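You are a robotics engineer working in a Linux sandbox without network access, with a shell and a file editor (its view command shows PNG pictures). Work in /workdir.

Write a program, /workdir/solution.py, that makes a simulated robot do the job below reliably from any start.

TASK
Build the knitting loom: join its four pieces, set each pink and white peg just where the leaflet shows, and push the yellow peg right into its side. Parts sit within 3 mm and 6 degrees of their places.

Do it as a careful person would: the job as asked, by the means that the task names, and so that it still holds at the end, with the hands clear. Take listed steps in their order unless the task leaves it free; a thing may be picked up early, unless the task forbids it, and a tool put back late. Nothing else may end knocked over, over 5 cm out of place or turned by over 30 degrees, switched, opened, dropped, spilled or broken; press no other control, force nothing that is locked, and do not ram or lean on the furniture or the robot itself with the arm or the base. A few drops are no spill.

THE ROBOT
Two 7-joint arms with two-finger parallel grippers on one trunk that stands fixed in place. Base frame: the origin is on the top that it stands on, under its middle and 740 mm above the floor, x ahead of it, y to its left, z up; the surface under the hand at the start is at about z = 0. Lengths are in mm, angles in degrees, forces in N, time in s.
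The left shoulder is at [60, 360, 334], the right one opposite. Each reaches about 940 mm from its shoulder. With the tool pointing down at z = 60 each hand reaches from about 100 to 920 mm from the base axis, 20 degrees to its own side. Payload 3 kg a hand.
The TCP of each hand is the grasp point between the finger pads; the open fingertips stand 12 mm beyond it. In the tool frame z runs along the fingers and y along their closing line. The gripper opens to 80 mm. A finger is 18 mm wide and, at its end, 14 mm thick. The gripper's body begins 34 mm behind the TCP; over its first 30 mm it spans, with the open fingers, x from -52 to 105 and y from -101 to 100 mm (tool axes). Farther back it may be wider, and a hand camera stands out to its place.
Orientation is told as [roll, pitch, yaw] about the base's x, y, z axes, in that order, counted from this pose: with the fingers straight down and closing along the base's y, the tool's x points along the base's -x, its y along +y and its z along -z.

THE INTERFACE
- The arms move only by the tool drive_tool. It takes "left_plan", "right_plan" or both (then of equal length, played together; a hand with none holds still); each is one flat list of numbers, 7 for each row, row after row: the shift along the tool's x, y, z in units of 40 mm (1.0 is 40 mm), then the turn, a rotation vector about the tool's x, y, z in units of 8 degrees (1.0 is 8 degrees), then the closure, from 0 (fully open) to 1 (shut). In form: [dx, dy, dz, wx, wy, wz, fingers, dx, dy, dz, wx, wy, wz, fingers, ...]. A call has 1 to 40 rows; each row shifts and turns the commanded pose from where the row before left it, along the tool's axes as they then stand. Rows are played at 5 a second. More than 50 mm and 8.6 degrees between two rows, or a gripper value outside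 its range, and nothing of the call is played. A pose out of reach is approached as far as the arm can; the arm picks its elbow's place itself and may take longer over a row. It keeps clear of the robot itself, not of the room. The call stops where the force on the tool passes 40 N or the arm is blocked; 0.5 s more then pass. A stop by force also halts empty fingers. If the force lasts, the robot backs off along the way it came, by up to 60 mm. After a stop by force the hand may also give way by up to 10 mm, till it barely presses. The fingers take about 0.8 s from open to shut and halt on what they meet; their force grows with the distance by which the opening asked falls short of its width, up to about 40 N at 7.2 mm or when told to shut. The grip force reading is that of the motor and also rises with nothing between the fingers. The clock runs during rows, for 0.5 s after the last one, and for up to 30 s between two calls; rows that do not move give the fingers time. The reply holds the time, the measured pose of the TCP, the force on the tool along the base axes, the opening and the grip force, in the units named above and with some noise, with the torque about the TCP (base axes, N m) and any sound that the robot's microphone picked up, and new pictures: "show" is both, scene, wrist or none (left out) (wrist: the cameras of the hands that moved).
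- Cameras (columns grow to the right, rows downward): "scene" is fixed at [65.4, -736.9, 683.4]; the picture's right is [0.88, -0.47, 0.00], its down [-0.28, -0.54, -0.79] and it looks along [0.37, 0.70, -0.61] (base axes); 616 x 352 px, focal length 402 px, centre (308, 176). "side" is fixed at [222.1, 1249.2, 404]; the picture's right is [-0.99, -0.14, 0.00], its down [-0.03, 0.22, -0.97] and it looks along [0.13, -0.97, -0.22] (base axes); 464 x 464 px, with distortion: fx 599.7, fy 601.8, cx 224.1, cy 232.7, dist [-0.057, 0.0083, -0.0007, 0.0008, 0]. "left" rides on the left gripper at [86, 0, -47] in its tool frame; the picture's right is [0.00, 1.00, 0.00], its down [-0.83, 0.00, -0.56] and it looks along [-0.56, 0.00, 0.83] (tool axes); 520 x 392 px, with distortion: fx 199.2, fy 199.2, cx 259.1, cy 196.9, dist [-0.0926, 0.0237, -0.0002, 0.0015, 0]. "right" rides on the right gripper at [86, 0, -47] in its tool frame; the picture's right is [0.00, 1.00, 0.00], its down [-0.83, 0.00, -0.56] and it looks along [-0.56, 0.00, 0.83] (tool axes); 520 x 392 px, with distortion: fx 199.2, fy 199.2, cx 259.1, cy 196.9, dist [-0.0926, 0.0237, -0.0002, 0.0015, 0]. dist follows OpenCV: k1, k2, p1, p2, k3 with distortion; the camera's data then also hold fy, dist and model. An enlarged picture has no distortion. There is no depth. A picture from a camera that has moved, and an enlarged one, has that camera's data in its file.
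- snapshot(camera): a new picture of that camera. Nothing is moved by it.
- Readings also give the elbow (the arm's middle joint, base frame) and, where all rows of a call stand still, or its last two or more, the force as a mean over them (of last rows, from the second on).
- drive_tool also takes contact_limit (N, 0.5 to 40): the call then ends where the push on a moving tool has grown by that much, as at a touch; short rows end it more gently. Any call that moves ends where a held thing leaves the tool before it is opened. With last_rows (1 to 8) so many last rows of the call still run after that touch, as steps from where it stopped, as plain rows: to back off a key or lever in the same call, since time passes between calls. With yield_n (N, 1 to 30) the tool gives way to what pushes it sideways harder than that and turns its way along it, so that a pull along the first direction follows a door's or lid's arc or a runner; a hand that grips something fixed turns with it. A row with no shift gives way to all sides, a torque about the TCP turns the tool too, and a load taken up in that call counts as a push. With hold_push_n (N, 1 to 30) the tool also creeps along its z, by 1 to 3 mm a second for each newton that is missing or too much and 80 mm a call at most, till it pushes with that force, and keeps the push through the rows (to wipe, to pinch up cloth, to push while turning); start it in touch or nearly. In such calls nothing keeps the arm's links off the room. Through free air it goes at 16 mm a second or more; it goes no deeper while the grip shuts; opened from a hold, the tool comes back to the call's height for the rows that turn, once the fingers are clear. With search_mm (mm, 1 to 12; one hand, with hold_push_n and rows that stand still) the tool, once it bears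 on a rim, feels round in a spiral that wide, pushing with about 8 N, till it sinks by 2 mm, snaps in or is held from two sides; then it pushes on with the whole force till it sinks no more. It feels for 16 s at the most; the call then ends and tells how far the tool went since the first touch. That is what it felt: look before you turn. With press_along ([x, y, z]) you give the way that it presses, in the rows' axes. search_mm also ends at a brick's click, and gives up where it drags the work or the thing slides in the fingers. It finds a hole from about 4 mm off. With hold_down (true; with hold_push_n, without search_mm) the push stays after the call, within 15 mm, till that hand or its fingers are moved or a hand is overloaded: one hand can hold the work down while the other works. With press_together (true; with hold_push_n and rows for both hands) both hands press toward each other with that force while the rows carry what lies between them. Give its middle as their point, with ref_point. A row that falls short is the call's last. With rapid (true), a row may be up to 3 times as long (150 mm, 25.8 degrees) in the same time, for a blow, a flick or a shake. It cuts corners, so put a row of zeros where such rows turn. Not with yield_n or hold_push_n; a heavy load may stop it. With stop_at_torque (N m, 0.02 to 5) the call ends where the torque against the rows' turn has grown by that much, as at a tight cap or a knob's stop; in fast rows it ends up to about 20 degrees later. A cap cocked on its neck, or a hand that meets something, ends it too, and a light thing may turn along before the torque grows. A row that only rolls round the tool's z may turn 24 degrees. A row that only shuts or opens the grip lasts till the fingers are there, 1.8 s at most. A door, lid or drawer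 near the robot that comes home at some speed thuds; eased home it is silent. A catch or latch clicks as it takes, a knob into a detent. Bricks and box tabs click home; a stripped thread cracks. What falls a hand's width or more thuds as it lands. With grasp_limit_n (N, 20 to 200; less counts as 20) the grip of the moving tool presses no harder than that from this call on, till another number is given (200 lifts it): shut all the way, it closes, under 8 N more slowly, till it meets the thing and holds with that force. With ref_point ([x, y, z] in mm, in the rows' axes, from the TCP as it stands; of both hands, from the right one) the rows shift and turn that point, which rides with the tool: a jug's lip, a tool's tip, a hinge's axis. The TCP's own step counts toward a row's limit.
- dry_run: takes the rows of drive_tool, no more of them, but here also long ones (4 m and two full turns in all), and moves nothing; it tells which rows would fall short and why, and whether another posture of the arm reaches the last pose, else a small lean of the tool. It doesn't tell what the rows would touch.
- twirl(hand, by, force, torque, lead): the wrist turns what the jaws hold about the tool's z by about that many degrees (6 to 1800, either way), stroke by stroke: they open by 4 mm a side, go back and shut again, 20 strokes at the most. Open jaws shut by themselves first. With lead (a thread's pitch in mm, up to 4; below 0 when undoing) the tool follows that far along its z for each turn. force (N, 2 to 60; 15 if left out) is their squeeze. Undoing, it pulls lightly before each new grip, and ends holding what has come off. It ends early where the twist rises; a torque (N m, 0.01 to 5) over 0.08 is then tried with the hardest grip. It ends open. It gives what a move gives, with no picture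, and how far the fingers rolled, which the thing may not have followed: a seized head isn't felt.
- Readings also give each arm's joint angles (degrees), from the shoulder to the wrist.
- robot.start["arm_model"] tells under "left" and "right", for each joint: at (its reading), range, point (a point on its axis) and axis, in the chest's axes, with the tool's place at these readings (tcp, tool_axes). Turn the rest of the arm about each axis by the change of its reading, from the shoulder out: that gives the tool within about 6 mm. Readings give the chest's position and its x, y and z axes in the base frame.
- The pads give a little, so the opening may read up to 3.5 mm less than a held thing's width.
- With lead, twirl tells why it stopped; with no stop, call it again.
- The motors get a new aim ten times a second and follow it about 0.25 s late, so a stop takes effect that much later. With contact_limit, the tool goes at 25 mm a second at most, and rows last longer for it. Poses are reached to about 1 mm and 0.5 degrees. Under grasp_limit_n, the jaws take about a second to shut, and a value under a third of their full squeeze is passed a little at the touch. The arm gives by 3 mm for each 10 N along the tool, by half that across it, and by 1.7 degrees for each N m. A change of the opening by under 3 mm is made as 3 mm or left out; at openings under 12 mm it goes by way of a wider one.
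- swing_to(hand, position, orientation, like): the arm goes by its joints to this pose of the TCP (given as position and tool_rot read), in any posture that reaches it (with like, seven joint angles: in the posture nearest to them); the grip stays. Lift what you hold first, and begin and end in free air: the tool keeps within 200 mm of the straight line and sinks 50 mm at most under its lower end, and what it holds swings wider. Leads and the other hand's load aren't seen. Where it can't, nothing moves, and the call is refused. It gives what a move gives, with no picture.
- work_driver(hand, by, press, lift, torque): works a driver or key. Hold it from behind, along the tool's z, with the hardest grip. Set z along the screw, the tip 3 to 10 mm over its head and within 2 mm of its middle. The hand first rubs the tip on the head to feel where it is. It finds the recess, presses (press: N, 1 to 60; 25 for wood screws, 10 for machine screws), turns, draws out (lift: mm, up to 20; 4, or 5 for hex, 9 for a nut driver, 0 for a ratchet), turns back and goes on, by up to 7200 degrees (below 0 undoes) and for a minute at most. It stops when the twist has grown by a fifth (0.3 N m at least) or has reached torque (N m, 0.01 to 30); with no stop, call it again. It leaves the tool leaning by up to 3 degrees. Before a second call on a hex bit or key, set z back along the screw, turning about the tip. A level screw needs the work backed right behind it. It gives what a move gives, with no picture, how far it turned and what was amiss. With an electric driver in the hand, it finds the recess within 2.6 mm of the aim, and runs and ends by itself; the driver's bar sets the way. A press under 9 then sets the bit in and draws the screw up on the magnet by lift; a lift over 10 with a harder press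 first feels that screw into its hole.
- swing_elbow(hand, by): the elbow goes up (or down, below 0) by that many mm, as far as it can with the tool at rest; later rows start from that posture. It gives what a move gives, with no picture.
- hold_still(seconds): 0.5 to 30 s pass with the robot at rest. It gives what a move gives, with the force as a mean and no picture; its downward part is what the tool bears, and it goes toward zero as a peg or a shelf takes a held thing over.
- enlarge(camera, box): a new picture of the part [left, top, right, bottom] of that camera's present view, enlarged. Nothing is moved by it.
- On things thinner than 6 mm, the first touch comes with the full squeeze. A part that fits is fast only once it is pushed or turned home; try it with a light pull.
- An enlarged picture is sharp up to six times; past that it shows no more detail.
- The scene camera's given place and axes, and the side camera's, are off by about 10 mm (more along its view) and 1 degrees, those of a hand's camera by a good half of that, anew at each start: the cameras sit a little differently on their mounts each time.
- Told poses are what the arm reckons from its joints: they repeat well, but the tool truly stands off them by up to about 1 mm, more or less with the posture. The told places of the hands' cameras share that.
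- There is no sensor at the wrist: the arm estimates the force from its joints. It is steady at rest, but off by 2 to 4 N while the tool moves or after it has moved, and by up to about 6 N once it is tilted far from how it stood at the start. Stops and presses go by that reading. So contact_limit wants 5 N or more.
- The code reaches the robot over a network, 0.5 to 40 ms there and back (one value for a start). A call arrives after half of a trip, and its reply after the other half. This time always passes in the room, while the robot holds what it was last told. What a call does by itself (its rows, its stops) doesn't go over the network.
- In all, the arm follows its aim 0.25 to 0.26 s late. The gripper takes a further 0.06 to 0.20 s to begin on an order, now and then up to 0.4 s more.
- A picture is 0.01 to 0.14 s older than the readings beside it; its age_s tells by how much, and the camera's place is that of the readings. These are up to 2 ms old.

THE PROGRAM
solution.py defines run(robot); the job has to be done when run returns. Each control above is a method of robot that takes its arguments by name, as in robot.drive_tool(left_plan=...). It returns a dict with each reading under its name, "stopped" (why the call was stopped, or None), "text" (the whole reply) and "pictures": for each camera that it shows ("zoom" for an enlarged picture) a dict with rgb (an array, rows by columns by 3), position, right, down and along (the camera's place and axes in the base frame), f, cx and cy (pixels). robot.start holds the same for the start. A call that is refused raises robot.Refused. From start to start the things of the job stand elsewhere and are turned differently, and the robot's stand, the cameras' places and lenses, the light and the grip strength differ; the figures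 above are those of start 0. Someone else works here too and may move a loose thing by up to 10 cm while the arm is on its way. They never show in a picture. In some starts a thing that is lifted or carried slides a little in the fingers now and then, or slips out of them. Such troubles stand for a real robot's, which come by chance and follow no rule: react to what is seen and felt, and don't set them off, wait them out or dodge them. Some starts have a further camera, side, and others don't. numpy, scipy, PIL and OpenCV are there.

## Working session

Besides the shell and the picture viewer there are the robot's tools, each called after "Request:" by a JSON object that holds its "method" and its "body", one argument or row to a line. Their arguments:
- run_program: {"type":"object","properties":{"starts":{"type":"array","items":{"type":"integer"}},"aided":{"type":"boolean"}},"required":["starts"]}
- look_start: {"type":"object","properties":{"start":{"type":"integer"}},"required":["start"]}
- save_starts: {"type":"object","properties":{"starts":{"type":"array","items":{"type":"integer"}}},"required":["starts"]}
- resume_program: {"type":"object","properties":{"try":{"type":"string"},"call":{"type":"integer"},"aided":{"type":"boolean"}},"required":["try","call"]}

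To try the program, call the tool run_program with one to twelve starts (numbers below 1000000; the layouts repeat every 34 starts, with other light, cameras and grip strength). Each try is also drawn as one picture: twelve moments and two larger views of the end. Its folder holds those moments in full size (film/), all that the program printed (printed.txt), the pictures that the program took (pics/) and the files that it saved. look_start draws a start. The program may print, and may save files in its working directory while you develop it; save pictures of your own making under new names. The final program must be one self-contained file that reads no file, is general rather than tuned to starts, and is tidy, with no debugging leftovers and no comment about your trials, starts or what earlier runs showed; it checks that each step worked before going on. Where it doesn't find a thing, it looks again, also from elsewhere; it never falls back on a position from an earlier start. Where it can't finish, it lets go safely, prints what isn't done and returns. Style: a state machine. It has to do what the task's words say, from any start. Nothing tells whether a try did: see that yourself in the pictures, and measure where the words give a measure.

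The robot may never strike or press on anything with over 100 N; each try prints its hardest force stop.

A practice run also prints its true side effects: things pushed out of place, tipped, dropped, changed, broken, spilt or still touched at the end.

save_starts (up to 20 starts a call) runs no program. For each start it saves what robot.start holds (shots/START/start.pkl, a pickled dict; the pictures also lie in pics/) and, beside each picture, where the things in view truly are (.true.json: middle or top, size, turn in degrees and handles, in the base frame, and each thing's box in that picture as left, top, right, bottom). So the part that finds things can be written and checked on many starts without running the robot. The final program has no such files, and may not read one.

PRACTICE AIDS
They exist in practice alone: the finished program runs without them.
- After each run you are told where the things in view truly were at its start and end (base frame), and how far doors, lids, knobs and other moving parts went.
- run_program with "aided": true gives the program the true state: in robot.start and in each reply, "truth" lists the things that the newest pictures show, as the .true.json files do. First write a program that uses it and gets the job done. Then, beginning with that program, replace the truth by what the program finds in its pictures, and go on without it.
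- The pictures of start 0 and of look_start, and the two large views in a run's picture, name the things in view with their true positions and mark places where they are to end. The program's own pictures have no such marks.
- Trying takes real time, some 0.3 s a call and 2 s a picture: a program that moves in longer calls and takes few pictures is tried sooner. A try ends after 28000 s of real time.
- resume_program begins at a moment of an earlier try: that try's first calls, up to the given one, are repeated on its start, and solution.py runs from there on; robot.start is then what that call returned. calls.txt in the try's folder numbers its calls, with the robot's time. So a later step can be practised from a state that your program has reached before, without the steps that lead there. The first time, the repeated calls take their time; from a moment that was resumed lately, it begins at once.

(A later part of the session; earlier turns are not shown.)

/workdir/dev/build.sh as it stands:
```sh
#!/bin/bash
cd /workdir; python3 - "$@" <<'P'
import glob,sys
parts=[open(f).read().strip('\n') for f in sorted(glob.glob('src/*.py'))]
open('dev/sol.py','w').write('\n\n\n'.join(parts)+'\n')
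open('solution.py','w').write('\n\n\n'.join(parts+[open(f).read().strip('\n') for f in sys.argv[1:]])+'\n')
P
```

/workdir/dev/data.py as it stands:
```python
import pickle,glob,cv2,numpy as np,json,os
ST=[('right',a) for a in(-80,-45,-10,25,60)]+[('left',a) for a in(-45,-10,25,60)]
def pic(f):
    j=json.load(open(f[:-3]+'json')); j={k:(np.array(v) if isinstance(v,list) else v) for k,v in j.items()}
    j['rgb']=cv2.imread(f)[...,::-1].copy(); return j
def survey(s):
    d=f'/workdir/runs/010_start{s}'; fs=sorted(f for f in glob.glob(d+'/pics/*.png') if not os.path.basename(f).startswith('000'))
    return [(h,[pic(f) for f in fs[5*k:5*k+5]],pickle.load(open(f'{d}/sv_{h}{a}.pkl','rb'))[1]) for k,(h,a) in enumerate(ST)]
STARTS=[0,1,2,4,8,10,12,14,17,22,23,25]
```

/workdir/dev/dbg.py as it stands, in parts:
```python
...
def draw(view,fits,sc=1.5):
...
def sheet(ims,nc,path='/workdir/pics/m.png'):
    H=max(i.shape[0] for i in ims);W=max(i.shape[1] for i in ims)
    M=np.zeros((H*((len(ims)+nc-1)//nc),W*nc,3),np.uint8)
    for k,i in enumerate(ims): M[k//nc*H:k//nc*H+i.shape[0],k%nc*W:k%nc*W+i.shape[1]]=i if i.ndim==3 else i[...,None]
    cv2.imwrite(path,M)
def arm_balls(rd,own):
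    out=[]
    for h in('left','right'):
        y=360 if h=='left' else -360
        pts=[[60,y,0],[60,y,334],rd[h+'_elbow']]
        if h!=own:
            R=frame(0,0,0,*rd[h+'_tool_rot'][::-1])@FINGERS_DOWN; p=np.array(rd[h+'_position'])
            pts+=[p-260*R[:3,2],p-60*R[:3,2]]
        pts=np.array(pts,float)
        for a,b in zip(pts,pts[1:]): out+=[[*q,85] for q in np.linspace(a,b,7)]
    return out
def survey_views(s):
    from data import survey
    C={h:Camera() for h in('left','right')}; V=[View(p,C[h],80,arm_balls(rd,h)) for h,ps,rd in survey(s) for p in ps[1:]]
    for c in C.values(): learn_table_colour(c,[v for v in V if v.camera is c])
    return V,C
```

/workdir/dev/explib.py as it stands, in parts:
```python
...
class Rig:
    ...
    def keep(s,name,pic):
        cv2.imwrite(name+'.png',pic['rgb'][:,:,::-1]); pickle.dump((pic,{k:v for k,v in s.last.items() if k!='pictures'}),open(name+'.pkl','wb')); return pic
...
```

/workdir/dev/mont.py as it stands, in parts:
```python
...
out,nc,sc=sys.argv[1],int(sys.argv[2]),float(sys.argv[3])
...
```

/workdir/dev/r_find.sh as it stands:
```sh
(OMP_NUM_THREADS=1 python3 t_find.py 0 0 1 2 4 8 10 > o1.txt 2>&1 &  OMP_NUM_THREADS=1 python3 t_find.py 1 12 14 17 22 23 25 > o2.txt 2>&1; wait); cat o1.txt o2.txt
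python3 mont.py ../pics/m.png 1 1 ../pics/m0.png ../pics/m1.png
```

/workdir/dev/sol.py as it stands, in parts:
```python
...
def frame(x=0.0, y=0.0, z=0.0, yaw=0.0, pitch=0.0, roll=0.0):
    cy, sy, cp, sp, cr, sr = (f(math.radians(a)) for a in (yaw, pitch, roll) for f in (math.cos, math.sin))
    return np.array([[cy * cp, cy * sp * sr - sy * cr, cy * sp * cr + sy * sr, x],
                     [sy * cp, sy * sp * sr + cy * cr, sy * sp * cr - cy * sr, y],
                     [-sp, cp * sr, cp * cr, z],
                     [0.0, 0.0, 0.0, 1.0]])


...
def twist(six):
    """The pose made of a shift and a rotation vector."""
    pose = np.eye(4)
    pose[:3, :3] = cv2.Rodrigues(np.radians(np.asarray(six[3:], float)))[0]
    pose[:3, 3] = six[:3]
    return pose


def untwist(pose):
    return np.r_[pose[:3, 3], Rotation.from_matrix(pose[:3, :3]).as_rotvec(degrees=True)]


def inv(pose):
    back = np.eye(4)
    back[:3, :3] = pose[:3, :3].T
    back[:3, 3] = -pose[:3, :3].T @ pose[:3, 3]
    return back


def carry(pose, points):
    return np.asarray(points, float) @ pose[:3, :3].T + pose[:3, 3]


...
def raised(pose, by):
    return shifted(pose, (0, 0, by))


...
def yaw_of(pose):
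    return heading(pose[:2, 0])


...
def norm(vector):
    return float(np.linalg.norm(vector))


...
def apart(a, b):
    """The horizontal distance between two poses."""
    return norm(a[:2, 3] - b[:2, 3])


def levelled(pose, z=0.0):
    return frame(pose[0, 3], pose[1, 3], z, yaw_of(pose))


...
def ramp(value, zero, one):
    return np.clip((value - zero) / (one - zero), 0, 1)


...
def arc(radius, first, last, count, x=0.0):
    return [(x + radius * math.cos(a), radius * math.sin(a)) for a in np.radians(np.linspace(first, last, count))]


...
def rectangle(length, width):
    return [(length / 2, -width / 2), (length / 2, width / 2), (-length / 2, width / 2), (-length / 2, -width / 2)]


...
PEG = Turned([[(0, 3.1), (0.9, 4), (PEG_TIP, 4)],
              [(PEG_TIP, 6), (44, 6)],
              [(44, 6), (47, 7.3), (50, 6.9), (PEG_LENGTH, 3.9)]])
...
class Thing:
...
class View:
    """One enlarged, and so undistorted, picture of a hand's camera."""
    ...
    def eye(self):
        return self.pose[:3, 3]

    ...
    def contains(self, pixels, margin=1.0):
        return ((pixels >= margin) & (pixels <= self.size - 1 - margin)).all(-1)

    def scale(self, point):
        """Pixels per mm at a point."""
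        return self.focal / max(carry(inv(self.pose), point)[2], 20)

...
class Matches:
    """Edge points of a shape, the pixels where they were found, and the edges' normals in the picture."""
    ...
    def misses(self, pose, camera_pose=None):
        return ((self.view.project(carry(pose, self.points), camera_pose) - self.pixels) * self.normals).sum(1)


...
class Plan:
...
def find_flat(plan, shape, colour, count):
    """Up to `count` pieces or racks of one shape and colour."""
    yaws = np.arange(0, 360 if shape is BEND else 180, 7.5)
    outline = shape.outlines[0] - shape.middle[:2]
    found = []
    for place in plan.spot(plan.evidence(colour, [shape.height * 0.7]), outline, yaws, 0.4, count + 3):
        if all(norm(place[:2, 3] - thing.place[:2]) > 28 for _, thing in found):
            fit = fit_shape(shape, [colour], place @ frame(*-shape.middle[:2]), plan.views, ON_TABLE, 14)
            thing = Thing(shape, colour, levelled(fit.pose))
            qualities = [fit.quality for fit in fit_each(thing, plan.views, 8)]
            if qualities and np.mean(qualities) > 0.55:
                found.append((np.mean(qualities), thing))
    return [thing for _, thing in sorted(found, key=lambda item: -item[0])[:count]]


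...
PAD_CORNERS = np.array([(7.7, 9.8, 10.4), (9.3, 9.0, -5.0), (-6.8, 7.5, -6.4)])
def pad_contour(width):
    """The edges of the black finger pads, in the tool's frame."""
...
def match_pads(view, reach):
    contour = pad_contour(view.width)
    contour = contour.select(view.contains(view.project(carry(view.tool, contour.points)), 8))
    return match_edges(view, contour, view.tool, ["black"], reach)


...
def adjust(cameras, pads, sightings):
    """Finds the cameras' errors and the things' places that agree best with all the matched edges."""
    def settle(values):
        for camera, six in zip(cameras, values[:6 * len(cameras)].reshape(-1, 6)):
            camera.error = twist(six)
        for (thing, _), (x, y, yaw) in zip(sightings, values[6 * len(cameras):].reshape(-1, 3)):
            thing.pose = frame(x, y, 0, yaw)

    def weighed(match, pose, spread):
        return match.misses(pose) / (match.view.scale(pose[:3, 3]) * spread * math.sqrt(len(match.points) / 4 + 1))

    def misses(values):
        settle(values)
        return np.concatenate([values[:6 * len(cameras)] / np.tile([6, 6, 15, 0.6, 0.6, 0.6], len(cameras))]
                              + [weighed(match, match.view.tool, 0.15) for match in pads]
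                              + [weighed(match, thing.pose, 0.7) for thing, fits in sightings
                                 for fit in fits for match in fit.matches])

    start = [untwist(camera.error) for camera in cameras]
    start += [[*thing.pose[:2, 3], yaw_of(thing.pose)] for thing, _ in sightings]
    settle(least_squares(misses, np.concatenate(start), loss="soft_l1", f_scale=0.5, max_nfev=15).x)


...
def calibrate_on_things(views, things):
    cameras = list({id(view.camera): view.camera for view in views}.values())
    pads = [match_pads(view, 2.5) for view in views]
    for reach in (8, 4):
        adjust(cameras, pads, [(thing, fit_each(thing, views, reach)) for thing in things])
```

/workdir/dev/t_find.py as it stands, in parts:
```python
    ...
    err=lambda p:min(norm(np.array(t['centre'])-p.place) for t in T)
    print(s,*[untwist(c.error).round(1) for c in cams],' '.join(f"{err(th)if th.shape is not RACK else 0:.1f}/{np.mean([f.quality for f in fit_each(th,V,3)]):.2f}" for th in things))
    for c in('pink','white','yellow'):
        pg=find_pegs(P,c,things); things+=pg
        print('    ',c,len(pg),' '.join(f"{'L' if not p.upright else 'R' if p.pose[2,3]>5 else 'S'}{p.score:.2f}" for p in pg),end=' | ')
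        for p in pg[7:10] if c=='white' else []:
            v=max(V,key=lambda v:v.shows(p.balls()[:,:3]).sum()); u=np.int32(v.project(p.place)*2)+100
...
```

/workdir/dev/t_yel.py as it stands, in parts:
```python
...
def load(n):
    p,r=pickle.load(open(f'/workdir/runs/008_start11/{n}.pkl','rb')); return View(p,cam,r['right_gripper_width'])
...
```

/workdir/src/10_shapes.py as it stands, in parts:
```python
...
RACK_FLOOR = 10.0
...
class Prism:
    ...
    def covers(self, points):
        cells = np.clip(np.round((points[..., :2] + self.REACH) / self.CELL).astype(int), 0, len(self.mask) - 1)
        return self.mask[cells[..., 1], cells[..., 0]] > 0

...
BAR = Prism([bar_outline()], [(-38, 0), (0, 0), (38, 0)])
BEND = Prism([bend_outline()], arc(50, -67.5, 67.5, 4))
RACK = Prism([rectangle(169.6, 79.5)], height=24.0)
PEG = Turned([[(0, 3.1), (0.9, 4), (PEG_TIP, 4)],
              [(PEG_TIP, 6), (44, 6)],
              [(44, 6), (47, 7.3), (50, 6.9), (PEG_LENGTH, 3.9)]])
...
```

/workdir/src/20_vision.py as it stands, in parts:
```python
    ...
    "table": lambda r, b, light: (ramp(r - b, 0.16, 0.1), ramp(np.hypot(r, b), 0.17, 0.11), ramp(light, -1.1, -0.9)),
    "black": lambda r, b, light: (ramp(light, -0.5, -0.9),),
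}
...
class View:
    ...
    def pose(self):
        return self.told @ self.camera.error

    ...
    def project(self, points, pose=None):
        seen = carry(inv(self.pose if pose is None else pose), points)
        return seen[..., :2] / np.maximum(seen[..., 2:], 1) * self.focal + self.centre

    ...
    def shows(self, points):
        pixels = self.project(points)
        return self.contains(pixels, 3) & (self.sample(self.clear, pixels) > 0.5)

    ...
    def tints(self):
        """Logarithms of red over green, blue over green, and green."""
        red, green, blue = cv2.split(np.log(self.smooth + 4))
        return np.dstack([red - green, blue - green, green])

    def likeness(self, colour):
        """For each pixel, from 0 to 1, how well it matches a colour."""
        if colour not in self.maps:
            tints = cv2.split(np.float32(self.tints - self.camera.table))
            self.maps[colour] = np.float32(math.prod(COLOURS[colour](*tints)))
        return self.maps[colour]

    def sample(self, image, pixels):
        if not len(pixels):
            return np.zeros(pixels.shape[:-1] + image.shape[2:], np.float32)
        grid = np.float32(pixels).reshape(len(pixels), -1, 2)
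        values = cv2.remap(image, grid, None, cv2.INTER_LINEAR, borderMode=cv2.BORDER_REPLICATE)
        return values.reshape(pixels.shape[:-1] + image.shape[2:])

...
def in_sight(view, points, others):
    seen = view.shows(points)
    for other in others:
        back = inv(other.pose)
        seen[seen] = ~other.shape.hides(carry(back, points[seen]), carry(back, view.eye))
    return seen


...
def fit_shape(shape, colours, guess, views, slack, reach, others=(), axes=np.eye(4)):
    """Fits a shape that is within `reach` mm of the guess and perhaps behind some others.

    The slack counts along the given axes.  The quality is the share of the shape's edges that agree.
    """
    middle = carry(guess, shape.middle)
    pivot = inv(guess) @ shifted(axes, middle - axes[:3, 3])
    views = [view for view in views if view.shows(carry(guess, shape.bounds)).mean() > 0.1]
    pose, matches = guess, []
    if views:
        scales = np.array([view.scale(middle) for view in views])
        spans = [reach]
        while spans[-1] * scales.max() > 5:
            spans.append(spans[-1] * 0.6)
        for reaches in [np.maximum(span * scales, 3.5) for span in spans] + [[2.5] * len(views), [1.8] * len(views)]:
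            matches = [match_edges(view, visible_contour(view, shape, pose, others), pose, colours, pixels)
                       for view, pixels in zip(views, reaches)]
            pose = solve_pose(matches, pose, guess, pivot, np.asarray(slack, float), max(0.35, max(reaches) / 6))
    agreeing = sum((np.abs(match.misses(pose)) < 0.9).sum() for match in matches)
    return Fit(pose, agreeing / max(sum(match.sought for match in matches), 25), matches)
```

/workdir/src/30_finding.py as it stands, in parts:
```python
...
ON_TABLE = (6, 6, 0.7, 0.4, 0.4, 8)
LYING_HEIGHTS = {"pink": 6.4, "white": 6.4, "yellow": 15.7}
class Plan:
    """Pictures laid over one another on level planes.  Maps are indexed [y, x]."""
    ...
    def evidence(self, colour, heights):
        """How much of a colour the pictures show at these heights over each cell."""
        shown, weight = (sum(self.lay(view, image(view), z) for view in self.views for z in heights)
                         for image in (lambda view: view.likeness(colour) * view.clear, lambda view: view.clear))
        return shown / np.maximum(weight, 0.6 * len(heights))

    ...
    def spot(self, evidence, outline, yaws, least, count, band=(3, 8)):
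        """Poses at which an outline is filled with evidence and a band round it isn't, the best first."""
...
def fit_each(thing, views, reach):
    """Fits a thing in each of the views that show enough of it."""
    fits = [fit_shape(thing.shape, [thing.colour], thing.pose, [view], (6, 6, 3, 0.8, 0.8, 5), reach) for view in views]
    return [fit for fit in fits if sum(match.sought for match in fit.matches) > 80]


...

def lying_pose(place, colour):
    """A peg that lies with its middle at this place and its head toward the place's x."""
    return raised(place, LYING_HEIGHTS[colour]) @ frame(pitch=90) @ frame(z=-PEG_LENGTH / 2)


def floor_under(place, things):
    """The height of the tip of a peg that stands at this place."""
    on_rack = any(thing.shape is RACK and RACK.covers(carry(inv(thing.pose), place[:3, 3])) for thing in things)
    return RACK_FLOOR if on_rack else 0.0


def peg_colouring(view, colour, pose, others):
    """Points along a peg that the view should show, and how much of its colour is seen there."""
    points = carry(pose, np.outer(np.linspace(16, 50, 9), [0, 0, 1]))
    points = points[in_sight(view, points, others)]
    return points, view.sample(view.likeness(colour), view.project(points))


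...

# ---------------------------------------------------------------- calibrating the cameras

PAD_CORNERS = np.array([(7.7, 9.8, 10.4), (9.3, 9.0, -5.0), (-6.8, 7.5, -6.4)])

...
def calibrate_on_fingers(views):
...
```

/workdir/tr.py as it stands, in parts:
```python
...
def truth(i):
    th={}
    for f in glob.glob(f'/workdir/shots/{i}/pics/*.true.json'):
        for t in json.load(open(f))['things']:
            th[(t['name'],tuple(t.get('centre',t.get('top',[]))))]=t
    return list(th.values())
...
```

View /workdir/pics/m.png

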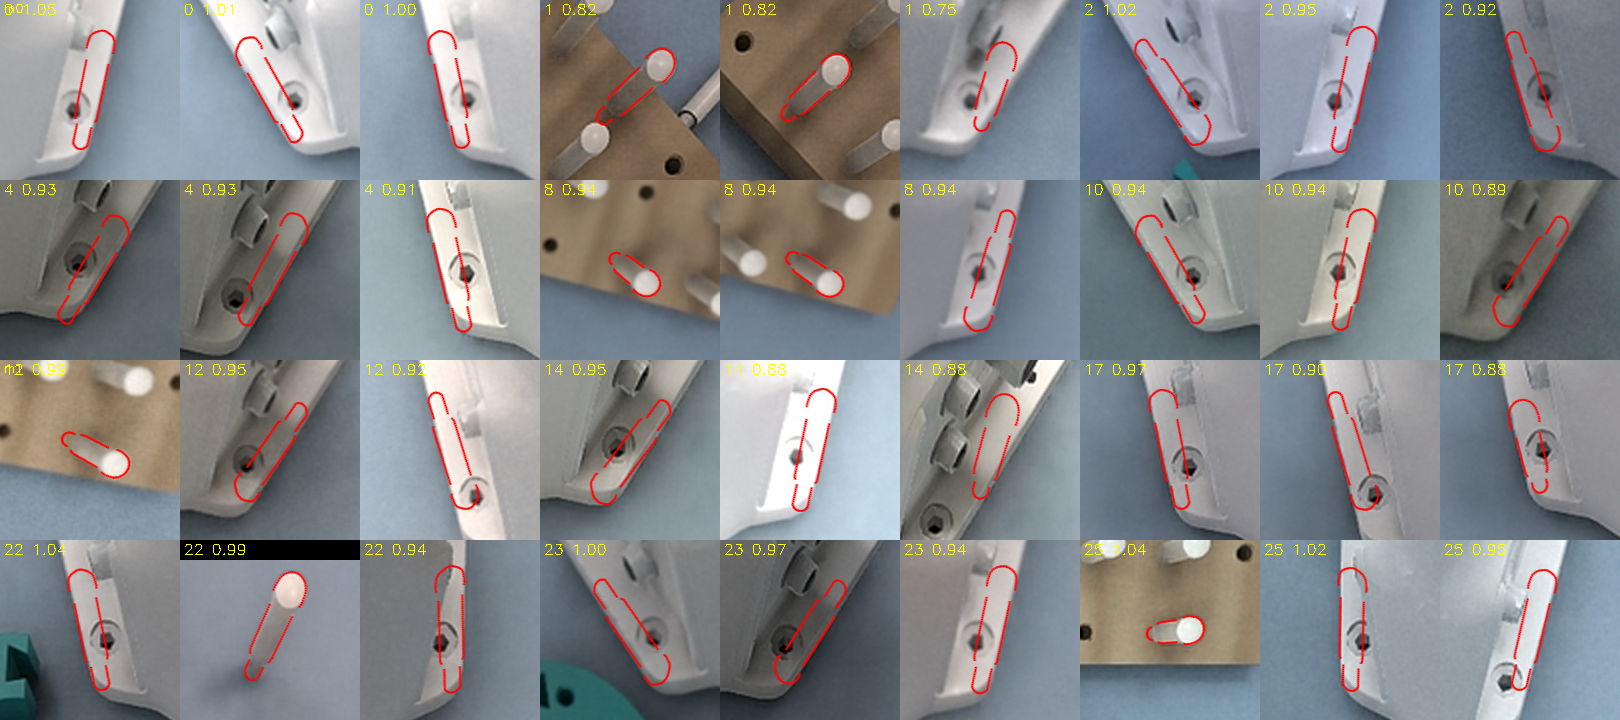

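```bash
cd /workdir && python3 - <<'E'
s=open('src/20_vision.py').read()
s=s.replace('(ramp(light, -0.5, -0.9),)','(ramp(light, 0.1, -0.9),)')
s=s.replace("        spans = [reach]\n","        spans = [reach] * (2 if reach > 9 else 1)\n")
open('src/20_vision.py','w').write(s)
s=open('src/30_finding.py').read()
a=s.index("def peg_colouring"); b=s.index("# ---------------------------------------------------------------- calibrating")
s=s[:a]+'''def peg_colouring(views, colour, pose, others):
    """How much of its colour is seen along a peg, to its left and to its right: a row for each point in sight."""
    axis = carry(pose, np.outer([20, 28, 35, 41, 45, 48, 50], [0, 0, 1]))
    rows = []
    for view in views:
        across = np.cross(pose[:3, 2], axis[-1] - view.eye)
        points = axis[in_sight(view, axis, others)][:, None] + np.outer([0, -11, 11], across / norm(across))
        rows.append(view.sample(view.likeness(colour), view.project(points)))
    return np.vstack(rows)


def peg_score(fit, shades):
    """From 0 to 1: how well a peg's edges fit, and how clearly its colour stands out on both sides."""
    return (fit.quality + shades[:, 0].mean() - shades[:, 1:].mean(0).max()) / 2 if len(shades) > 2 else 0.0


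def find_pegs(plan, colour, things):
    """The pegs of one colour, standing or lying, that aren't among the things; the surest first."""
    lying = plan.spot(plan.evidence(colour, [LYING_HEIGHTS[colour]]), rectangle(46, 8), np.arange(0, 180, 10), 0.3, 8)
    guesses = [lying_pose(place @ frame(yaw=turn), colour) for place in lying for turn in (0, 180)]
    if colour != "yellow":
        standing = plan.spot(plan.evidence(colour, [36, 46, 54]), arc(3.5, 0, 330, 12), [0], 0.16, 18, (6, 11))
        guesses += [raised(place, floor_under(place, things)) for place in standing]
    candidates = []
    for guess in guesses:
        near = [thing for thing in things if apart(thing.pose, guess) < (90 if thing.shape is PEG else 200)]
        fit = fit_shape(PEG, [colour], guess, plan.views, ON_TABLE, 6, near)
        shades = peg_colouring(plan.views, colour, fit.pose, near)
        candidates.append((peg_score(fit, shades), Thing(PEG, colour, fit.pose), len(shades), near))
    found = []
    for score, peg, shown, near in sorted(candidates, key=lambda candidate: -candidate[0]):
        if (score > 0.5 and all(norm(peg.place - other.place) > 12 for other in near + found)
                and len(peg_colouring(plan.views, colour, peg.pose, near + found)) > 0.45 * shown):
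            peg.score = score
            found.append(peg)
    return found


'''+s[b:]
open('src/30_finding.py','w').write(s)
s=open('dev/dbg.py').read()
s=s.replace("        pts=np.array(pts,float)","        out.append([-25,y,0,108])\n        pts=np.array(pts,float)")
open('dev/dbg.py','w').write(s)
E
sh dev/build.sh; cd dev; sed -i 's/pg\[7:10\]/pg[6:9]/' t_find.py; sh r_find.sh
```

```text
0 [ -7.1   1.5 -10.1   0.1   0.4  -0.4] [ -2.7  -0.5 -10.8  -0.4   0.5   0. ] 0.5/0.93 0.5/0.95 0.2/0.97 0.5/0.92 0.0/0.87 0.0/0.77
     pink 7 S1.00 R1.00 R0.99 R0.98 L0.98 S0.98 L0.98 |      white 8 S0.98 R0.97 S0.92 S0.91 R0.90 L0.90 R0.88 L0.52 |      yellow 1 L0.99 | missed [] 16.5
1 [-4.6  1.3  2.4  0.4  0.3 -0.8] [  3.6  -2.3 -13.1   0.2   0.5   0.2] 0.7/0.92 0.8/0.97 0.7/0.95 0.7/0.96 0.0/0.85 0.0/0.76
     pink 7 S1.00 S1.00 R0.99 R0.98 R0.97 R0.97 R0.96 |      white 9 L0.97 R0.94 R0.93 R0.92 S0.92 S0.91 R0.90 L0.53 L0.51 |      yellow 1 L0.97 | missed [] 16.0
2 [ 2.2  1.5  4.7 -0.1 -0.3  0.1] [-1.2  7.3  7.9  0.1  0.5 -0.8] 1.0/0.94 0.7/0.93 1.8/0.97 1.0/0.92 0.0/0.84 0.0/0.80
     pink 7 S0.99 R0.99 R0.98 R0.98 R0.95 R0.93 R0.92 |      white 7 R0.94 R0.92 R0.91 R0.90 R0.86 S0.86 R0.80 |      yellow 1 L0.97 | missed [] 14.9
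4 [-0.5  1.1  7.  -0.2 -0.1  0.3] [  0.8  -4.  -14.   -1.   -0.4  -0.4] 0.6/0.89 1.4/0.95 1.5/0.96 1.4/0.96 0.0/0.86 0.0/0.81
     pink 7 R0.98 R0.98 R0.98 R0.98 R0.98 S0.97 R0.94 |      white 8 R0.98 R0.98 R0.96 S0.87 S0.85 R0.80 L0.59 R0.57 |      yellow 1 L0.98 | missed [[336.0, -877.0, 36.0]] 14.5
8 [ 1.6  7.3 -1.6  0.2  0.3  0.1] [-3.   1.2  1.3  0.1 -0.1  0.2] 0.6/0.96 1.0/0.97 0.7/0.96 1.3/0.95 0.0/0.80 0.0/0.78
     pink 7 S1.00 R0.99 R0.98 R0.98 R0.98 R0.97 S0.95 |      white 7 S0.94 R0.93 S0.93 S0.90 R0.90 R0.63 R0.63 |      yellow 1 L0.94 | missed [] 15.1
10 [ 1.7  4.9  8.  -0.5  0.  -0.3] [ 3.  -0.1  2.1  0.1  0.7 -0.4] 0.8/0.92 0.5/0.91 1.2/0.95 0.8/0.93 0.0/0.90 0.0/0.82
     pink 7 S1.00 R0.99 R0.99 S0.99 R0.99 R0.98 S0.98 |      white 8 R0.95 S0.93 S0.88 S0.88 S0.86 S0.85 R0.75 S0.52 |      yellow 1 L0.99 | missed [] 14.1
12 [ -1.7   2.7 -14.    0.1  -0.2  -0.2] [-0.9 -6.5 14.8  0.1 -0.3 -0.3] 1.2/0.98 1.8/0.96 1.6/0.91 0.0/0.92 0.0/0.87
     pink 7 R0.98 R0.97 S0.97 S0.97 S0.94 S0.94 S0.93 |      white 7 R0.98 R0.94 S0.94 S0.89 S0.84 S0.76 R0.71 |      yellow 1 L0.98 | missed [[305.0, -325.0, 11.0]] 13.6
14 [-0.5 -4.4  9.2 -0.5 -0.6 -0. ] [-1.2 -5.7  2.4 -0.1  0.4  0.2] 1.4/0.90 1.2/0.92 1.0/0.94 1.2/0.97 0.0/0.91 0.0/0.79
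     pink 7 R0.94 R0.94 R0.93 R0.93 R0.92 S0.89 S0.86 |      white 8 L0.97 S0.94 L0.92 R0.89 S0.88 S0.84 R0.84 S0.50 |      yellow 1 L0.93 | missed [] 16.3
17 [-7.4  2.1 -8.   0.  -0.3 -0.5] [ 6.6 -0.2 20.8 -0.6  0.4 -0.2] 0.9/0.91 1.4/0.99 1.5/0.91 1.0/0.94 0.0/0.84 0.0/0.87
     pink 7 R0.95 S0.95 R0.92 R0.92 S0.92 R0.91 R0.86 |      white 7 S0.93 R0.93 S0.91 S0.90 S0.90 S0.89 S0.84 |      yellow 1 L0.95 | missed [] 14.9
22 [-3.4 -3.7 -7.7 -0.7  0.5 -0.3] [ 2.8  0.7  2.7 -0.6  0.2  0.3] 0.5/0.98 0.3/0.92 0.6/0.96 0.3/0.95 0.0/0.85 0.0/0.84
     pink 7 S1.00 R0.99 R0.99 R0.98 R0.98 R0.98 R0.97 |      white 8 S0.97 R0.96 S0.95 S0.87 S0.82 L0.76 S0.68 L0.51 |      yellow 1 L0.98 | missed [] 14.4
23 [-4.9  1.1 -0.2  0.7 -0.5 -0.4] [-1.6  7.  10.  -0.2  0.2  0.1] 1.3/0.97 1.0/0.94 0.6/0.96 0.5/0.94 0.0/0.85 0.0/0.77
     pink 7 R0.99 R0.98 S0.97 R0.94 S0.92 R0.89 R0.88 |      white 7 R0.98 S0.91 S0.89 S0.86 S0.81 R0.77 R0.74 |      yellow 1 L0.97 | missed [] 14.4
25 [ 8.1  2.   6.5 -0.4 -0.1  0. ] [  1.2   1.1 -10.8  -0.1   0.3  -1.1] 0.5/0.93 0.6/0.91 0.8/0.92 0.8/0.97 0.0/0.86 0.0/0.80
     pink 7 R0.99 R0.99 R0.98 S0.98 R0.97 R0.97 S0.96 |      white 7 R0.96 L0.95 L0.95 S0.95 R0.91 S0.88 R0.83 |      yellow 1 L0.97 | missed [] 15.9
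```

View /workdir/pics/m.png

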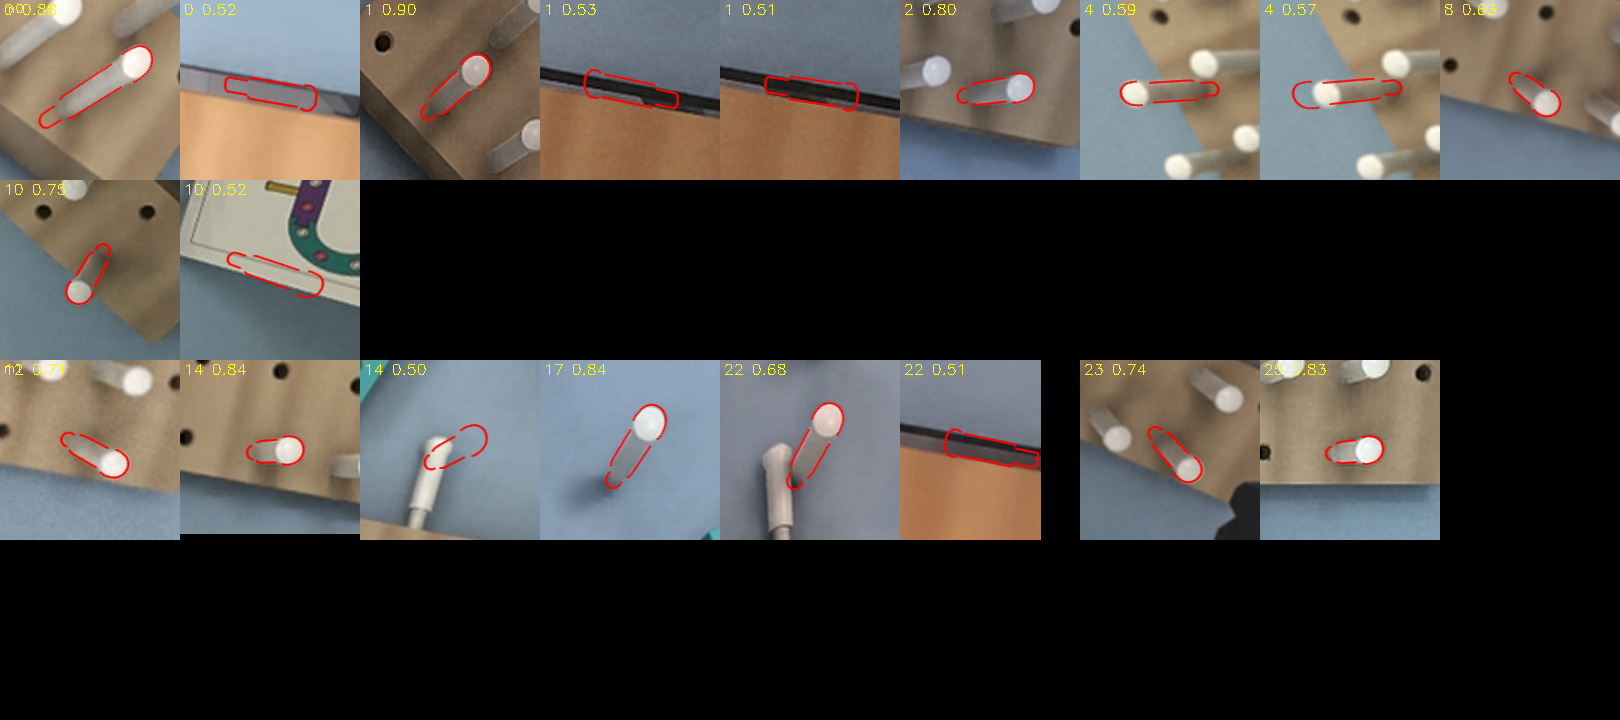

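```bash
cd /workdir && python3 - <<'E'
s=open('src/30_finding.py').read()
s=s.replace("""    guesses = [lying_pose(place @ frame(yaw=turn), colour) for place in lying for turn in (0, 180)]
    if colour != "yellow":
        standing = plan.spot(plan.evidence(colour, [36, 46, 54]), arc(3.5, 0, 330, 12), [0], 0.16, 18, (6, 11))
        guesses += [raised(place, floor_under(place, things)) for place in standing]
    candidates = []
    for guess in guesses:
        near = [thing for thing in things if apart(thing.pose, guess) < (90 if thing.shape is PEG else 200)]
        fit = fit_shape(PEG, [colour], guess, plan.views, ON_TABLE, 6, near)
""","""    guesses = [(lying_pose(place @ frame(yaw=turn), colour), 6)
               for place in lying if not covered(place, things) for turn in (0, 180)]
    if colour != "yellow":
        standing = plan.spot(plan.evidence(colour, [34, 42, 49]), arc(3.5, 0, 330, 12), [0], 0.16, 18, (6, 11))
        guesses += [(place, 6) for place in standing if not covered(place, things)]
        guesses += [(rack.pose @ frame(x, y, RACK_FLOOR), 3)
                    for rack in things if rack.shape is RACK for x, y in RACK_HOLES]
    candidates = []
    for guess, reach in guesses:
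        near = [thing for thing in things if apart(thing.pose, guess) < (90 if thing.shape is PEG else 200)]
        fit = fit_shape(PEG, [colour], guess, plan.views, ON_TABLE, reach, near)
""")
a=s.index("def floor_under"); b=s.index("def peg_colouring")
s=s[:a]+'''def covered(place, things):
    """Whether a rack or a piece lies at this place."""
    return any(thing.shape in (RACK, BAR, BEND) and thing.shape.covers(carry(inv(thing.pose), place[:3, 3]))
               for thing in things)


'''+s[b:]
s=s.replace("score > 0.5 and","score > 0.56 and")
open('src/30_finding.py','w').write(s)
s=open('src/10_shapes.py').read()
s=s.replace("height=24.0)\n","height=24.0)\nRACK_HOLES = list(itertools.product((-66, -22, 22, 66), (-22, 22)))\n")
open('src/10_shapes.py','w').write(s)
E
sh dev/build.sh; cd dev; cat > t_v.py <<'E'
from dbg import *
V,C=survey_views(12); calibrate_on_fingers(V); print([untwist(c.error) for c in C.values()])
P=Plan(V,((20,680),(-1000,620))); ims=[]
for pl in P.spot(P.evidence('purple',[15]),BAR.outlines[0],np.arange(0,180,7.5),.3,4):
    f=fit_shape(BAR,['purple'],pl,V,ON_TABLE,14); fs=fit_each(Thing(BAR,'purple',levelled(f.pose)),V,8)
    print(pl[:2,3],yaw_of(pl),f.pose[:3,3],yaw_of(f.pose),[round(x.quality,2) for x in fs])
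    if not ims:
      for x in fs:
        v=x.matches[0].view;u=np.int32(v.project(x.pose[:3,3])*2)+200
        ims.append(cv2.copyMakeBorder(draw(v,[(BAR,x)],2),200,200,200,200,0)[u[1]-150:u[1]+150,u[0]-150:u[0]+150])
sheet(ims,6)
E
python3 t_v.py
```

```text
[array([ -1.77,   4.68, -14.75,   1.23,  -0.19,  -0.16]), array([-1.45, -8.33, 16.03, -1.35,  0.02, -0.31])]
[ 316. -322.] 7.499999999999999 [ 313.9  -319.33   -3.54] 8.921363043605334 [np.float64(0.11), np.float64(0.31), np.float64(0.8), np.float64(0.8), np.float64(0.43), np.float64(0.54), np.float64(0.57)]
[672. 126.] 0.0 [678.81 127.4    0.3 ] 3.2777629909852695 [np.float64(0.22), np.float64(0.17), np.float64(0.22), np.float64(0.19), np.float64(0.35)]
[666.  86.] 157.5 [673.36  85.76  -0.2 ] 167.65913603976293 [np.float64(0.13), np.float64(0.19), np.float64(0.23), np.float64(0.24), np.float64(0.23), np.float64(0.24)]
```

View /workdir/pics/m.png

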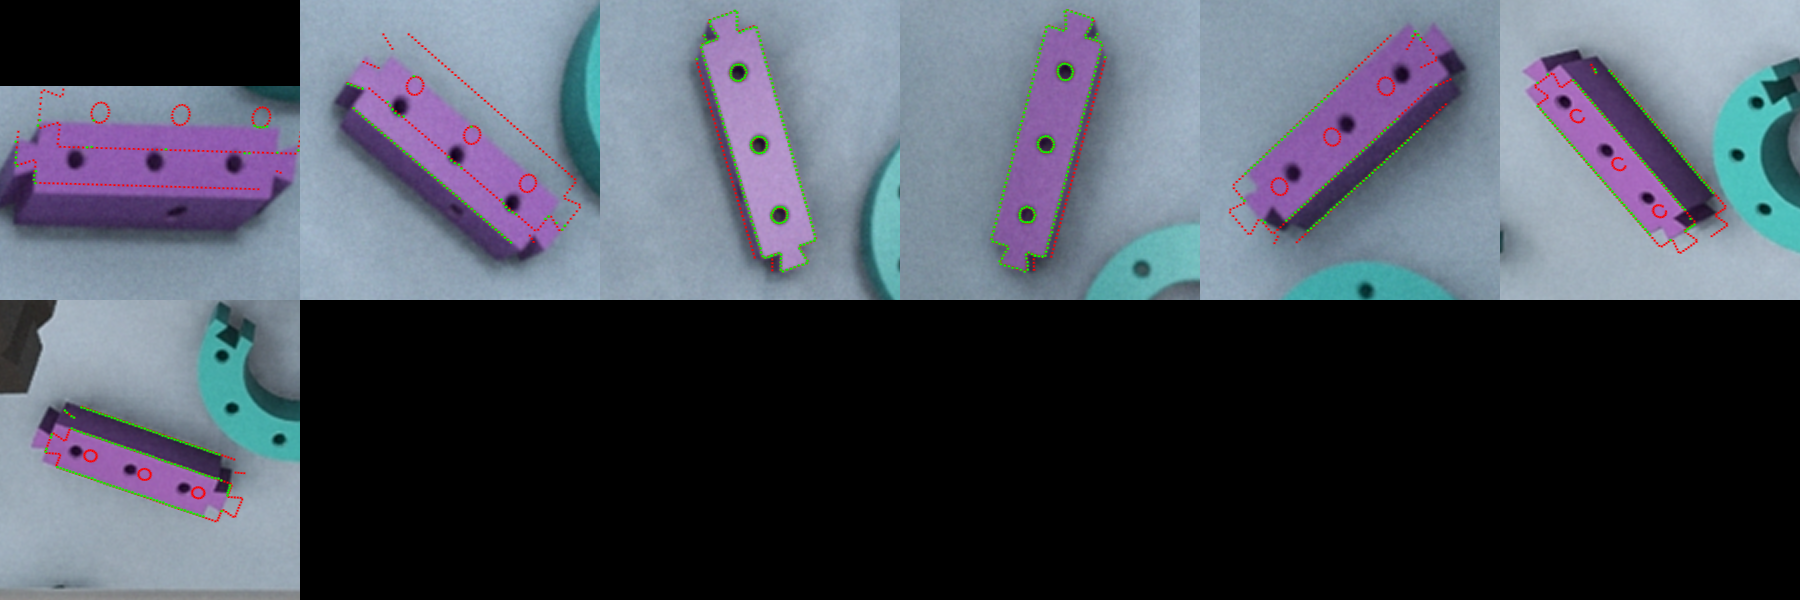

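```bash
cd /workdir && python3 - <<'E'
s=open('src/30_finding.py').read()
s=s.replace("fit_each(thing, plan.views, 8)","fit_each(thing, plan.views, 14)").replace("for reach in (8, 4):","for reach in (14, 4):")
s=s.replace("np.tile([6, 6, 15, 0.6, 0.6, 0.6], len(cameras))","slack")
s=s.replace("""    start = [untwist(camera.error)""","""    tilt = 0.6 if sightings else 0.02
    slack = np.tile([6, 6, 15, tilt, tilt, 0.6], len(cameras))
    start = [untwist(camera.error)""")
open('src/30_finding.py','w').write(s)
E
sh dev/build.sh; cd dev; cat > t_pad.py <<'E'
from dbg import *
import sol
from data import STARTS
from scipy.sparse import lil_matrix
sys.path.insert(0,'..'); from tr import truth
D=[]
class Lite:
    def __init__(s,v): s.told,s.tool,s.focal,s.centre,s.width=v.told,v.tool,v.focal,v.centre,v.width
    project=View.project
def pads(v):
    c=pad_contour(v.width); k=v.contains(v.project(carry(v.tool,c.points)),8); m=match_pads(v,2.5)
    return (np.array([np.argmin(np.linalg.norm(c.points-p,axis=1)) for p in m.points],int),m.pixels,m.normals,Lite(v))
for s in STARTS:
    V,C=survey_views(s); cams=list(C.values()); calibrate_on_fingers(V)
    P=Plan(V,((20,680),(-1000,620)))
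    things=[x for sh,c,n in((BAR,'purple',1),(BAR,'teal',1),(BEND,'teal',2),(RACK,'wood',2)) for x in find_flat(P,sh,c,n)]
    calibrate_on_things(V,things); T=truth(s)
    obs=[(cams.index(m.view.camera),k,Matches(Lite(m.view),m.points,m.pixels,m.normals,0),m.view.scale(th.place)) for k,th in enumerate(things) for f in fit_each(th,V,3) for m in f.matches]
    tr=[min((np.array(t['centre']) for t in T),key=lambda c:norm(c-th.place)) if th.shape is not RACK else None for th in things]
    D.append(dict(e=[untwist(c.error) for c in cams],p=[[*th.pose[:2,3],yaw_of(th.pose)] for th in things],mid=[th.shape.middle for th in things],tr=tr,obs=obs,pads=[(cams.index(v.camera),*pads(v)) for v in V if len(match_pads(v,2.5).points)]))
    print(s,len(things),end='; ',flush=True)
pickle.dump(D,open('paddata.pkl','wb'))
E
cat > t_pad2.py <<'E'
from dbg import *
import sol
class Lite: project=View.project
D=pickle.load(open('paddata.pkl','rb'))
def res(d,x,g,split=False):
    sol.PAD_CORNERS=g.reshape(3,3); pts=pad_contour(80).points
    E=[twist(x[:6]),twist(x[6:12])]; P=[frame(a,b,0,c) for a,b,c in x[12:].reshape(-1,3)]
    r1=np.concatenate([((v.project(carry(v.tool,pts[i]),v.told@E[c])-px)*n).sum(1)/4/.15/np.sqrt(len(i)/4+1) for c,i,px,n,v in d['pads']])
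    r2=np.concatenate([m.misses(P[k],m.view.told@E[c])/sc/.7/np.sqrt(len(m.points)/4+1) for c,k,m,sc in d['obs']])
    r3=np.concatenate([(carry(p,mid)-t)[:2]/.5 for p,mid,t in zip(P,d['mid'],d['tr']) if t is not None])
    return (r1,r2,r3) if split else np.r_[r1,r2,r3,x[:12]/np.tile([6,6,15,.6,.6,.6],2)]
g=PAD_CORNERS.ravel().copy(); X=[np.r_[np.ravel(d['e']),np.ravel(d['p'])] for d in D]
for it in range(4):
    H=np.eye(9)*.1; b=np.zeros(9); keep=[]
    for d,x in zip(D,X):
        r=res(d,x,g); w=1/np.sqrt(1+(r/.5)**2); z=np.r_[x,g]; n=len(x)
        J=np.column_stack([(res(d,(z+.01*e)[:n],(z+.01*e)[n:])-r)/.01 for e in np.eye(n+9)])
        A=J.T@(J*w[:,None]); c=J.T@(r*w); Ai=np.linalg.inv(A[:n,:n])
        H+=A[n:,n:]-A[n:,:n]@Ai@A[:n,n:]; b+=c[n:]-A[n:,:n]@Ai@c[:n]; keep.append((Ai,A[:n,n:],c[:n]))
    dg=-np.linalg.solve(H,b); g=g+dg
    X=[x-Ai@(c+B@dg) for x,(Ai,B,c) in zip(X,keep)]
    print(g,[round(float(np.std(np.concatenate([res(d,x,g,1)[k] for d,x in zip(D,X)]))),3) for k in range(3)])
print(np.sqrt(np.diag(np.linalg.inv(H)))); E=np.array([x[:12] for x in X]).reshape(-1,6); print(E.mean(0),E.std(0))
E
python3 t_pad.py; echo; python3 t_pad2.py
```

```text
0 5; 1 6; 2 5; 4 6; 8 6; 10 6; 12 6; 14 5; 17 6; 22 6; 23 6; 25 6; 
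[ 8.62  9.76 10.15 11.54  7.9  -6.07 -6.45  7.49 -6.42] [0.218, 0.108, 1.048]
[ 8.77  9.7  10.08 11.8   7.75 -6.19 -6.34  7.44 -6.46] [0.216, 0.108, 1.037]
[ 8.79  9.69 10.07 11.84  7.73 -6.21 -6.31  7.43 -6.47] [0.216, 0.108, 1.035]
[ 8.79  9.69 10.07 11.85  7.73 -6.21 -6.31  7.43 -6.47] [0.216, 0.108, 1.035]
[0.48 0.3  0.36 0.45 0.28 0.26 0.56 0.29 0.26]
[-0.37  0.03 -0.06 -0.18  0.09 -0.19] [3.67 3.65 9.27 0.37 0.36 0.36]
```

```bash
cd /workdir && python3 - <<'E'
s=open('src/30_finding.py').read()
s=s.replace("[(7.7, 9.8, 10.4), (9.3, 9.0, -5.0), (-6.8, 7.5, -6.4)]","[(8.8, 9.7, 10.1), (11.85, 7.73, -6.2), (-6.3, 7.43, -6.47)]")
s=s.replace('''def lying_pose''','''def find_flats(plan):
    kinds = [(BAR, "purple", 1), (BAR, "teal", 1), (BEND, "teal", 2), (RACK, "wood", 2)]
    return [thing for shape, colour, count in kinds for thing in find_flat(plan, shape, colour, count)]


def lying_pose''')
open('src/30_finding.py','w').write(s)
s=open('dev/t_find.py').read()
s=s.replace("""    things=[x for sh,c,n in((BAR,'purple',1),(BAR,'teal',1),(BEND,'teal',2),(RACK,'wood',2)) for x in find_flat(P,sh,c,n)]
    calibrate_on_things(V,things);""","""    things=find_flats(P); n0=len(things); calibrate_on_things(V,things); things=find_flats(P); print(n0,end=' ');""")
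s=s.replace("""' '.join(f"{'L' if not p.upright else 'R' if p.pose[2,3]>5 else 'S'}{p.score:.2f}" for p in pg)""","""' '.join(f"{'L' if not p.upright else 'R' if p.pose[2,3]>5 else 'S'}{p.score:.2f}" for p in pg[5:])""").replace("*[untwist(c.error).round(1) for c in cams],","")
open('dev/t_find.py','w').write(s)
E
sh dev/build.sh; cd dev; sh r_find.sh; cat > t_v.py <<'E'
from dbg import *
for s,x0,y0 in((0,522,-20),(10,525,-545),(22,470,30)):
    V,C=survey_views(s); E,S=pickle.load(open(f'cal{s}.pkl','rb'))
    for c,e in zip(C.values(),E): c.error=e
    def cost(p,lo=20,hi=200):
        u,w=np.mgrid[lo:hi:2.,-170:170:2.]; pts=carry(frame(p[0],y0,0,p[2],-p[1]),np.c_[u.ravel(),w.ravel(),0*u.ravel()])
        L=[];W=[]
        for v in V:
            k=v.shows(pts)
            if k.sum()>500: L.append(v.sample(v.maps.setdefault('g',cv2.GaussianBlur(v.tints[...,2],(0,0),2)-cv2.GaussianBlur(v.tints[...,2],(0,0),12)),v.project(pts))); W.append(k)
        L=np.array(L);W=np.array(W); m=(L*W).sum(0)/np.maximum(W.sum(0),1); return ((L-m)**2*W).sum()/((L**2*W)[:,W.sum(0)>1]).sum()
    b=min(([x,a,0] for x in range(x0-12,x0+13,4) for a in range(45,82,3)),key=cost)
    from scipy.optimize import minimize
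    r=minimize(cost,b,method='Nelder-Mead',options=dict(initial_simplex=np.array(b)+np.r_[np.zeros((1,3)),np.eye(3)*1.5],maxfev=60)); print(s,r.x,r.fun)
E
python3 t_v.py
```

```text
5 0 0.5/0.93 0.4/0.95 0.4/0.97 0.6/0.92
     pink 7 S0.76 S0.74 |      white 7 S0.67 S0.62 |      yellow 1  | missed [[364.0, 316.0, 36.0], [402.0, 296.0, 36.0], [462.0, 314.0, 36.0], [408.0, -355.0, 36.0], [465.0, -330.0, 36.0]] 21.6
6 1 0.8/0.92 0.9/0.97 0.8/0.96 0.7/0.95 0.0/0.86 0.0/0.76
     pink 7 R0.97 R0.97 |      white 7 R0.91 S0.91 |      yellow 1  | missed [] 21.8
5 2 1.0/0.94 0.8/0.93 1.5/0.97 1.1/0.92 0.0/0.84
     pink 7 S0.70 S0.69 |      white 7 R0.85 R0.79 |      yellow 1  | missed [[269.0, 68.0, 36.0], [313.0, 112.0, 36.0], [313.0, 68.0, 36.0], [357.0, 112.0, 36.0], [357.0, 68.0, 36.0], [401.0, 112.0, 36.0]] 19.4
6 4 0.4/0.89 1.2/0.95 1.1/0.96 1.1/0.96 0.0/0.85
     pink 7 R0.97 R0.95 |      white 6 S0.61 |      yellow 1  | missed [[283.0, -843.0, 36.0], [326.0, -834.0, 36.0], [336.0, -877.0, 36.0], [369.0, -825.0, 36.0]] 19.4
5 8 0.8/0.96 1.3/0.97 0.7/0.96 1.2/0.95 0.0/0.81 0.0/0.79
     pink 7 R0.97 S0.96 |      white 7 R0.62 R0.60 |      yellow 1  | missed [] 20.5
6 10 0.8/0.92 0.6/0.91 1.3/0.95 0.9/0.93 0.0/0.90 0.0/0.82
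     pink 7 R0.98 S0.98 |      white 7 S0.85 R0.75 |      yellow 1  | missed [] 20.7
6 12 0.9/0.94 0.6/0.98 1.1/0.96 0.5/0.91 0.0/0.92 0.0/0.86
     pink 7 S0.96 S0.92 |      white 7 S0.80 R0.68 |      yellow 1  | missed [] 22.7
5 14 1.1/0.90 1.2/0.92 1.5/0.97 0.8/0.94 0.0/0.90 0.0/0.74
     pink 7 S0.88 S0.86 |      white 7 S0.84 R0.84 |      yellow 1  | missed [] 22.8
6 17 0.6/0.91 1.2/0.99 0.5/0.94 0.7/0.91
     pink 7 S0.72 S0.71 |      white 8 S0.86 S0.69 L0.61 |      yellow 1  | missed [[269.0, 268.0, 36.0], [313.0, 312.0, 36.0], [313.0, 268.0, 36.0], [357.0, 312.0, 36.0], [401.0, 312.0, 36.0]] 18.8
6 22 0.6/0.98 0.3/0.92 0.5/0.97 0.4/0.95 0.0/0.85 0.0/0.84
     pink 7 R0.98 R0.97 |      white 7 L0.76 S0.68 |      yellow 1  | missed [] 20.7
6 23 0.8/0.97 1.0/0.94 0.7/0.96 0.2/0.94 0.0/0.85 0.0/0.77
     pink 7 R0.89 R0.88 |      white 7 R0.76 R0.73 |      yellow 1  | missed [] 20.1
5 25 0.4/0.93 0.7/0.91 0.6/0.97 0.4/0.92 0.0/0.86 0.0/0.80
     pink 7 S0.97 S0.97 |      white 7 S0.87 R0.83 |      yellow 1  | missed [] 20.4
0 [518.6   60.01  -0.24] 0.03106028816219455
10 [520.79  60.19   0.24] 0.02918164744962734
22 [469.47  60.13   0.02] 0.03247073759136376
```

```bash
cd /workdir/dev; cat > t_v.py <<'E'
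from dbg import *
ims=[]
for s in (0,17):
  V,C=survey_views(s); E,S=pickle.load(open(f'cal{s}.pkl','rb'))
  for c,e in zip(C.values(),E): c.error=e
  P=Plan(V,((20,680),(-1000,620))); ev=P.evidence('wood',[17]); ims.append(np.uint8(ev.T[::-1,::-1]*255))
  for pl in P.spot(ev,RACK.outlines[0],np.arange(0,180,7.5),.4,5):
    f=fit_shape(RACK,['wood'],pl,V,ON_TABLE,14); fs=fit_each(Thing(RACK,'wood',levelled(f.pose)),V,14)
    print(pl[:2,3],round(yaw_of(pl)),f.pose[:3,3],round(yaw_of(f.pose),1),np.array([x.quality for x in fs]))
sheet(ims,2)
E
python3 t_v.py
```

```text
[670. 618.] 0 [673.1  622.21   0.14] 3.8 [0.12 0.14]
[672. 618.] 0 [674.21 622.19   0.46] 3.1 [0.12 0.09]
[668. 618.] 0 [671.78 621.92  -0.03] 2.7 [0.11 0.14]
[674. 618.] 0 [675.49 622.35   0.54] 3.4 [0.13 0.11]
[676. 618.] 0 [676.27 622.16  -0.14] 2.9 [0.13 0.11]
[674. 618.] 0 [672.74 624.47   0.28] 1.6 [0.13 0.12]
[672. 618.] 0 [672.96 624.46   0.25] 1.1 [0.13 0.11]
[670. 618.] 0 [672.9  624.32   0.29] 1.2 [0.13 0.12]
[668. 618.] 0 [672.71 624.35   0.3 ] 1.5 [0.13 0.11]
[678. 618.] 0 [672.6  624.22   0.48] 1.5 [0.13 0.12]
```

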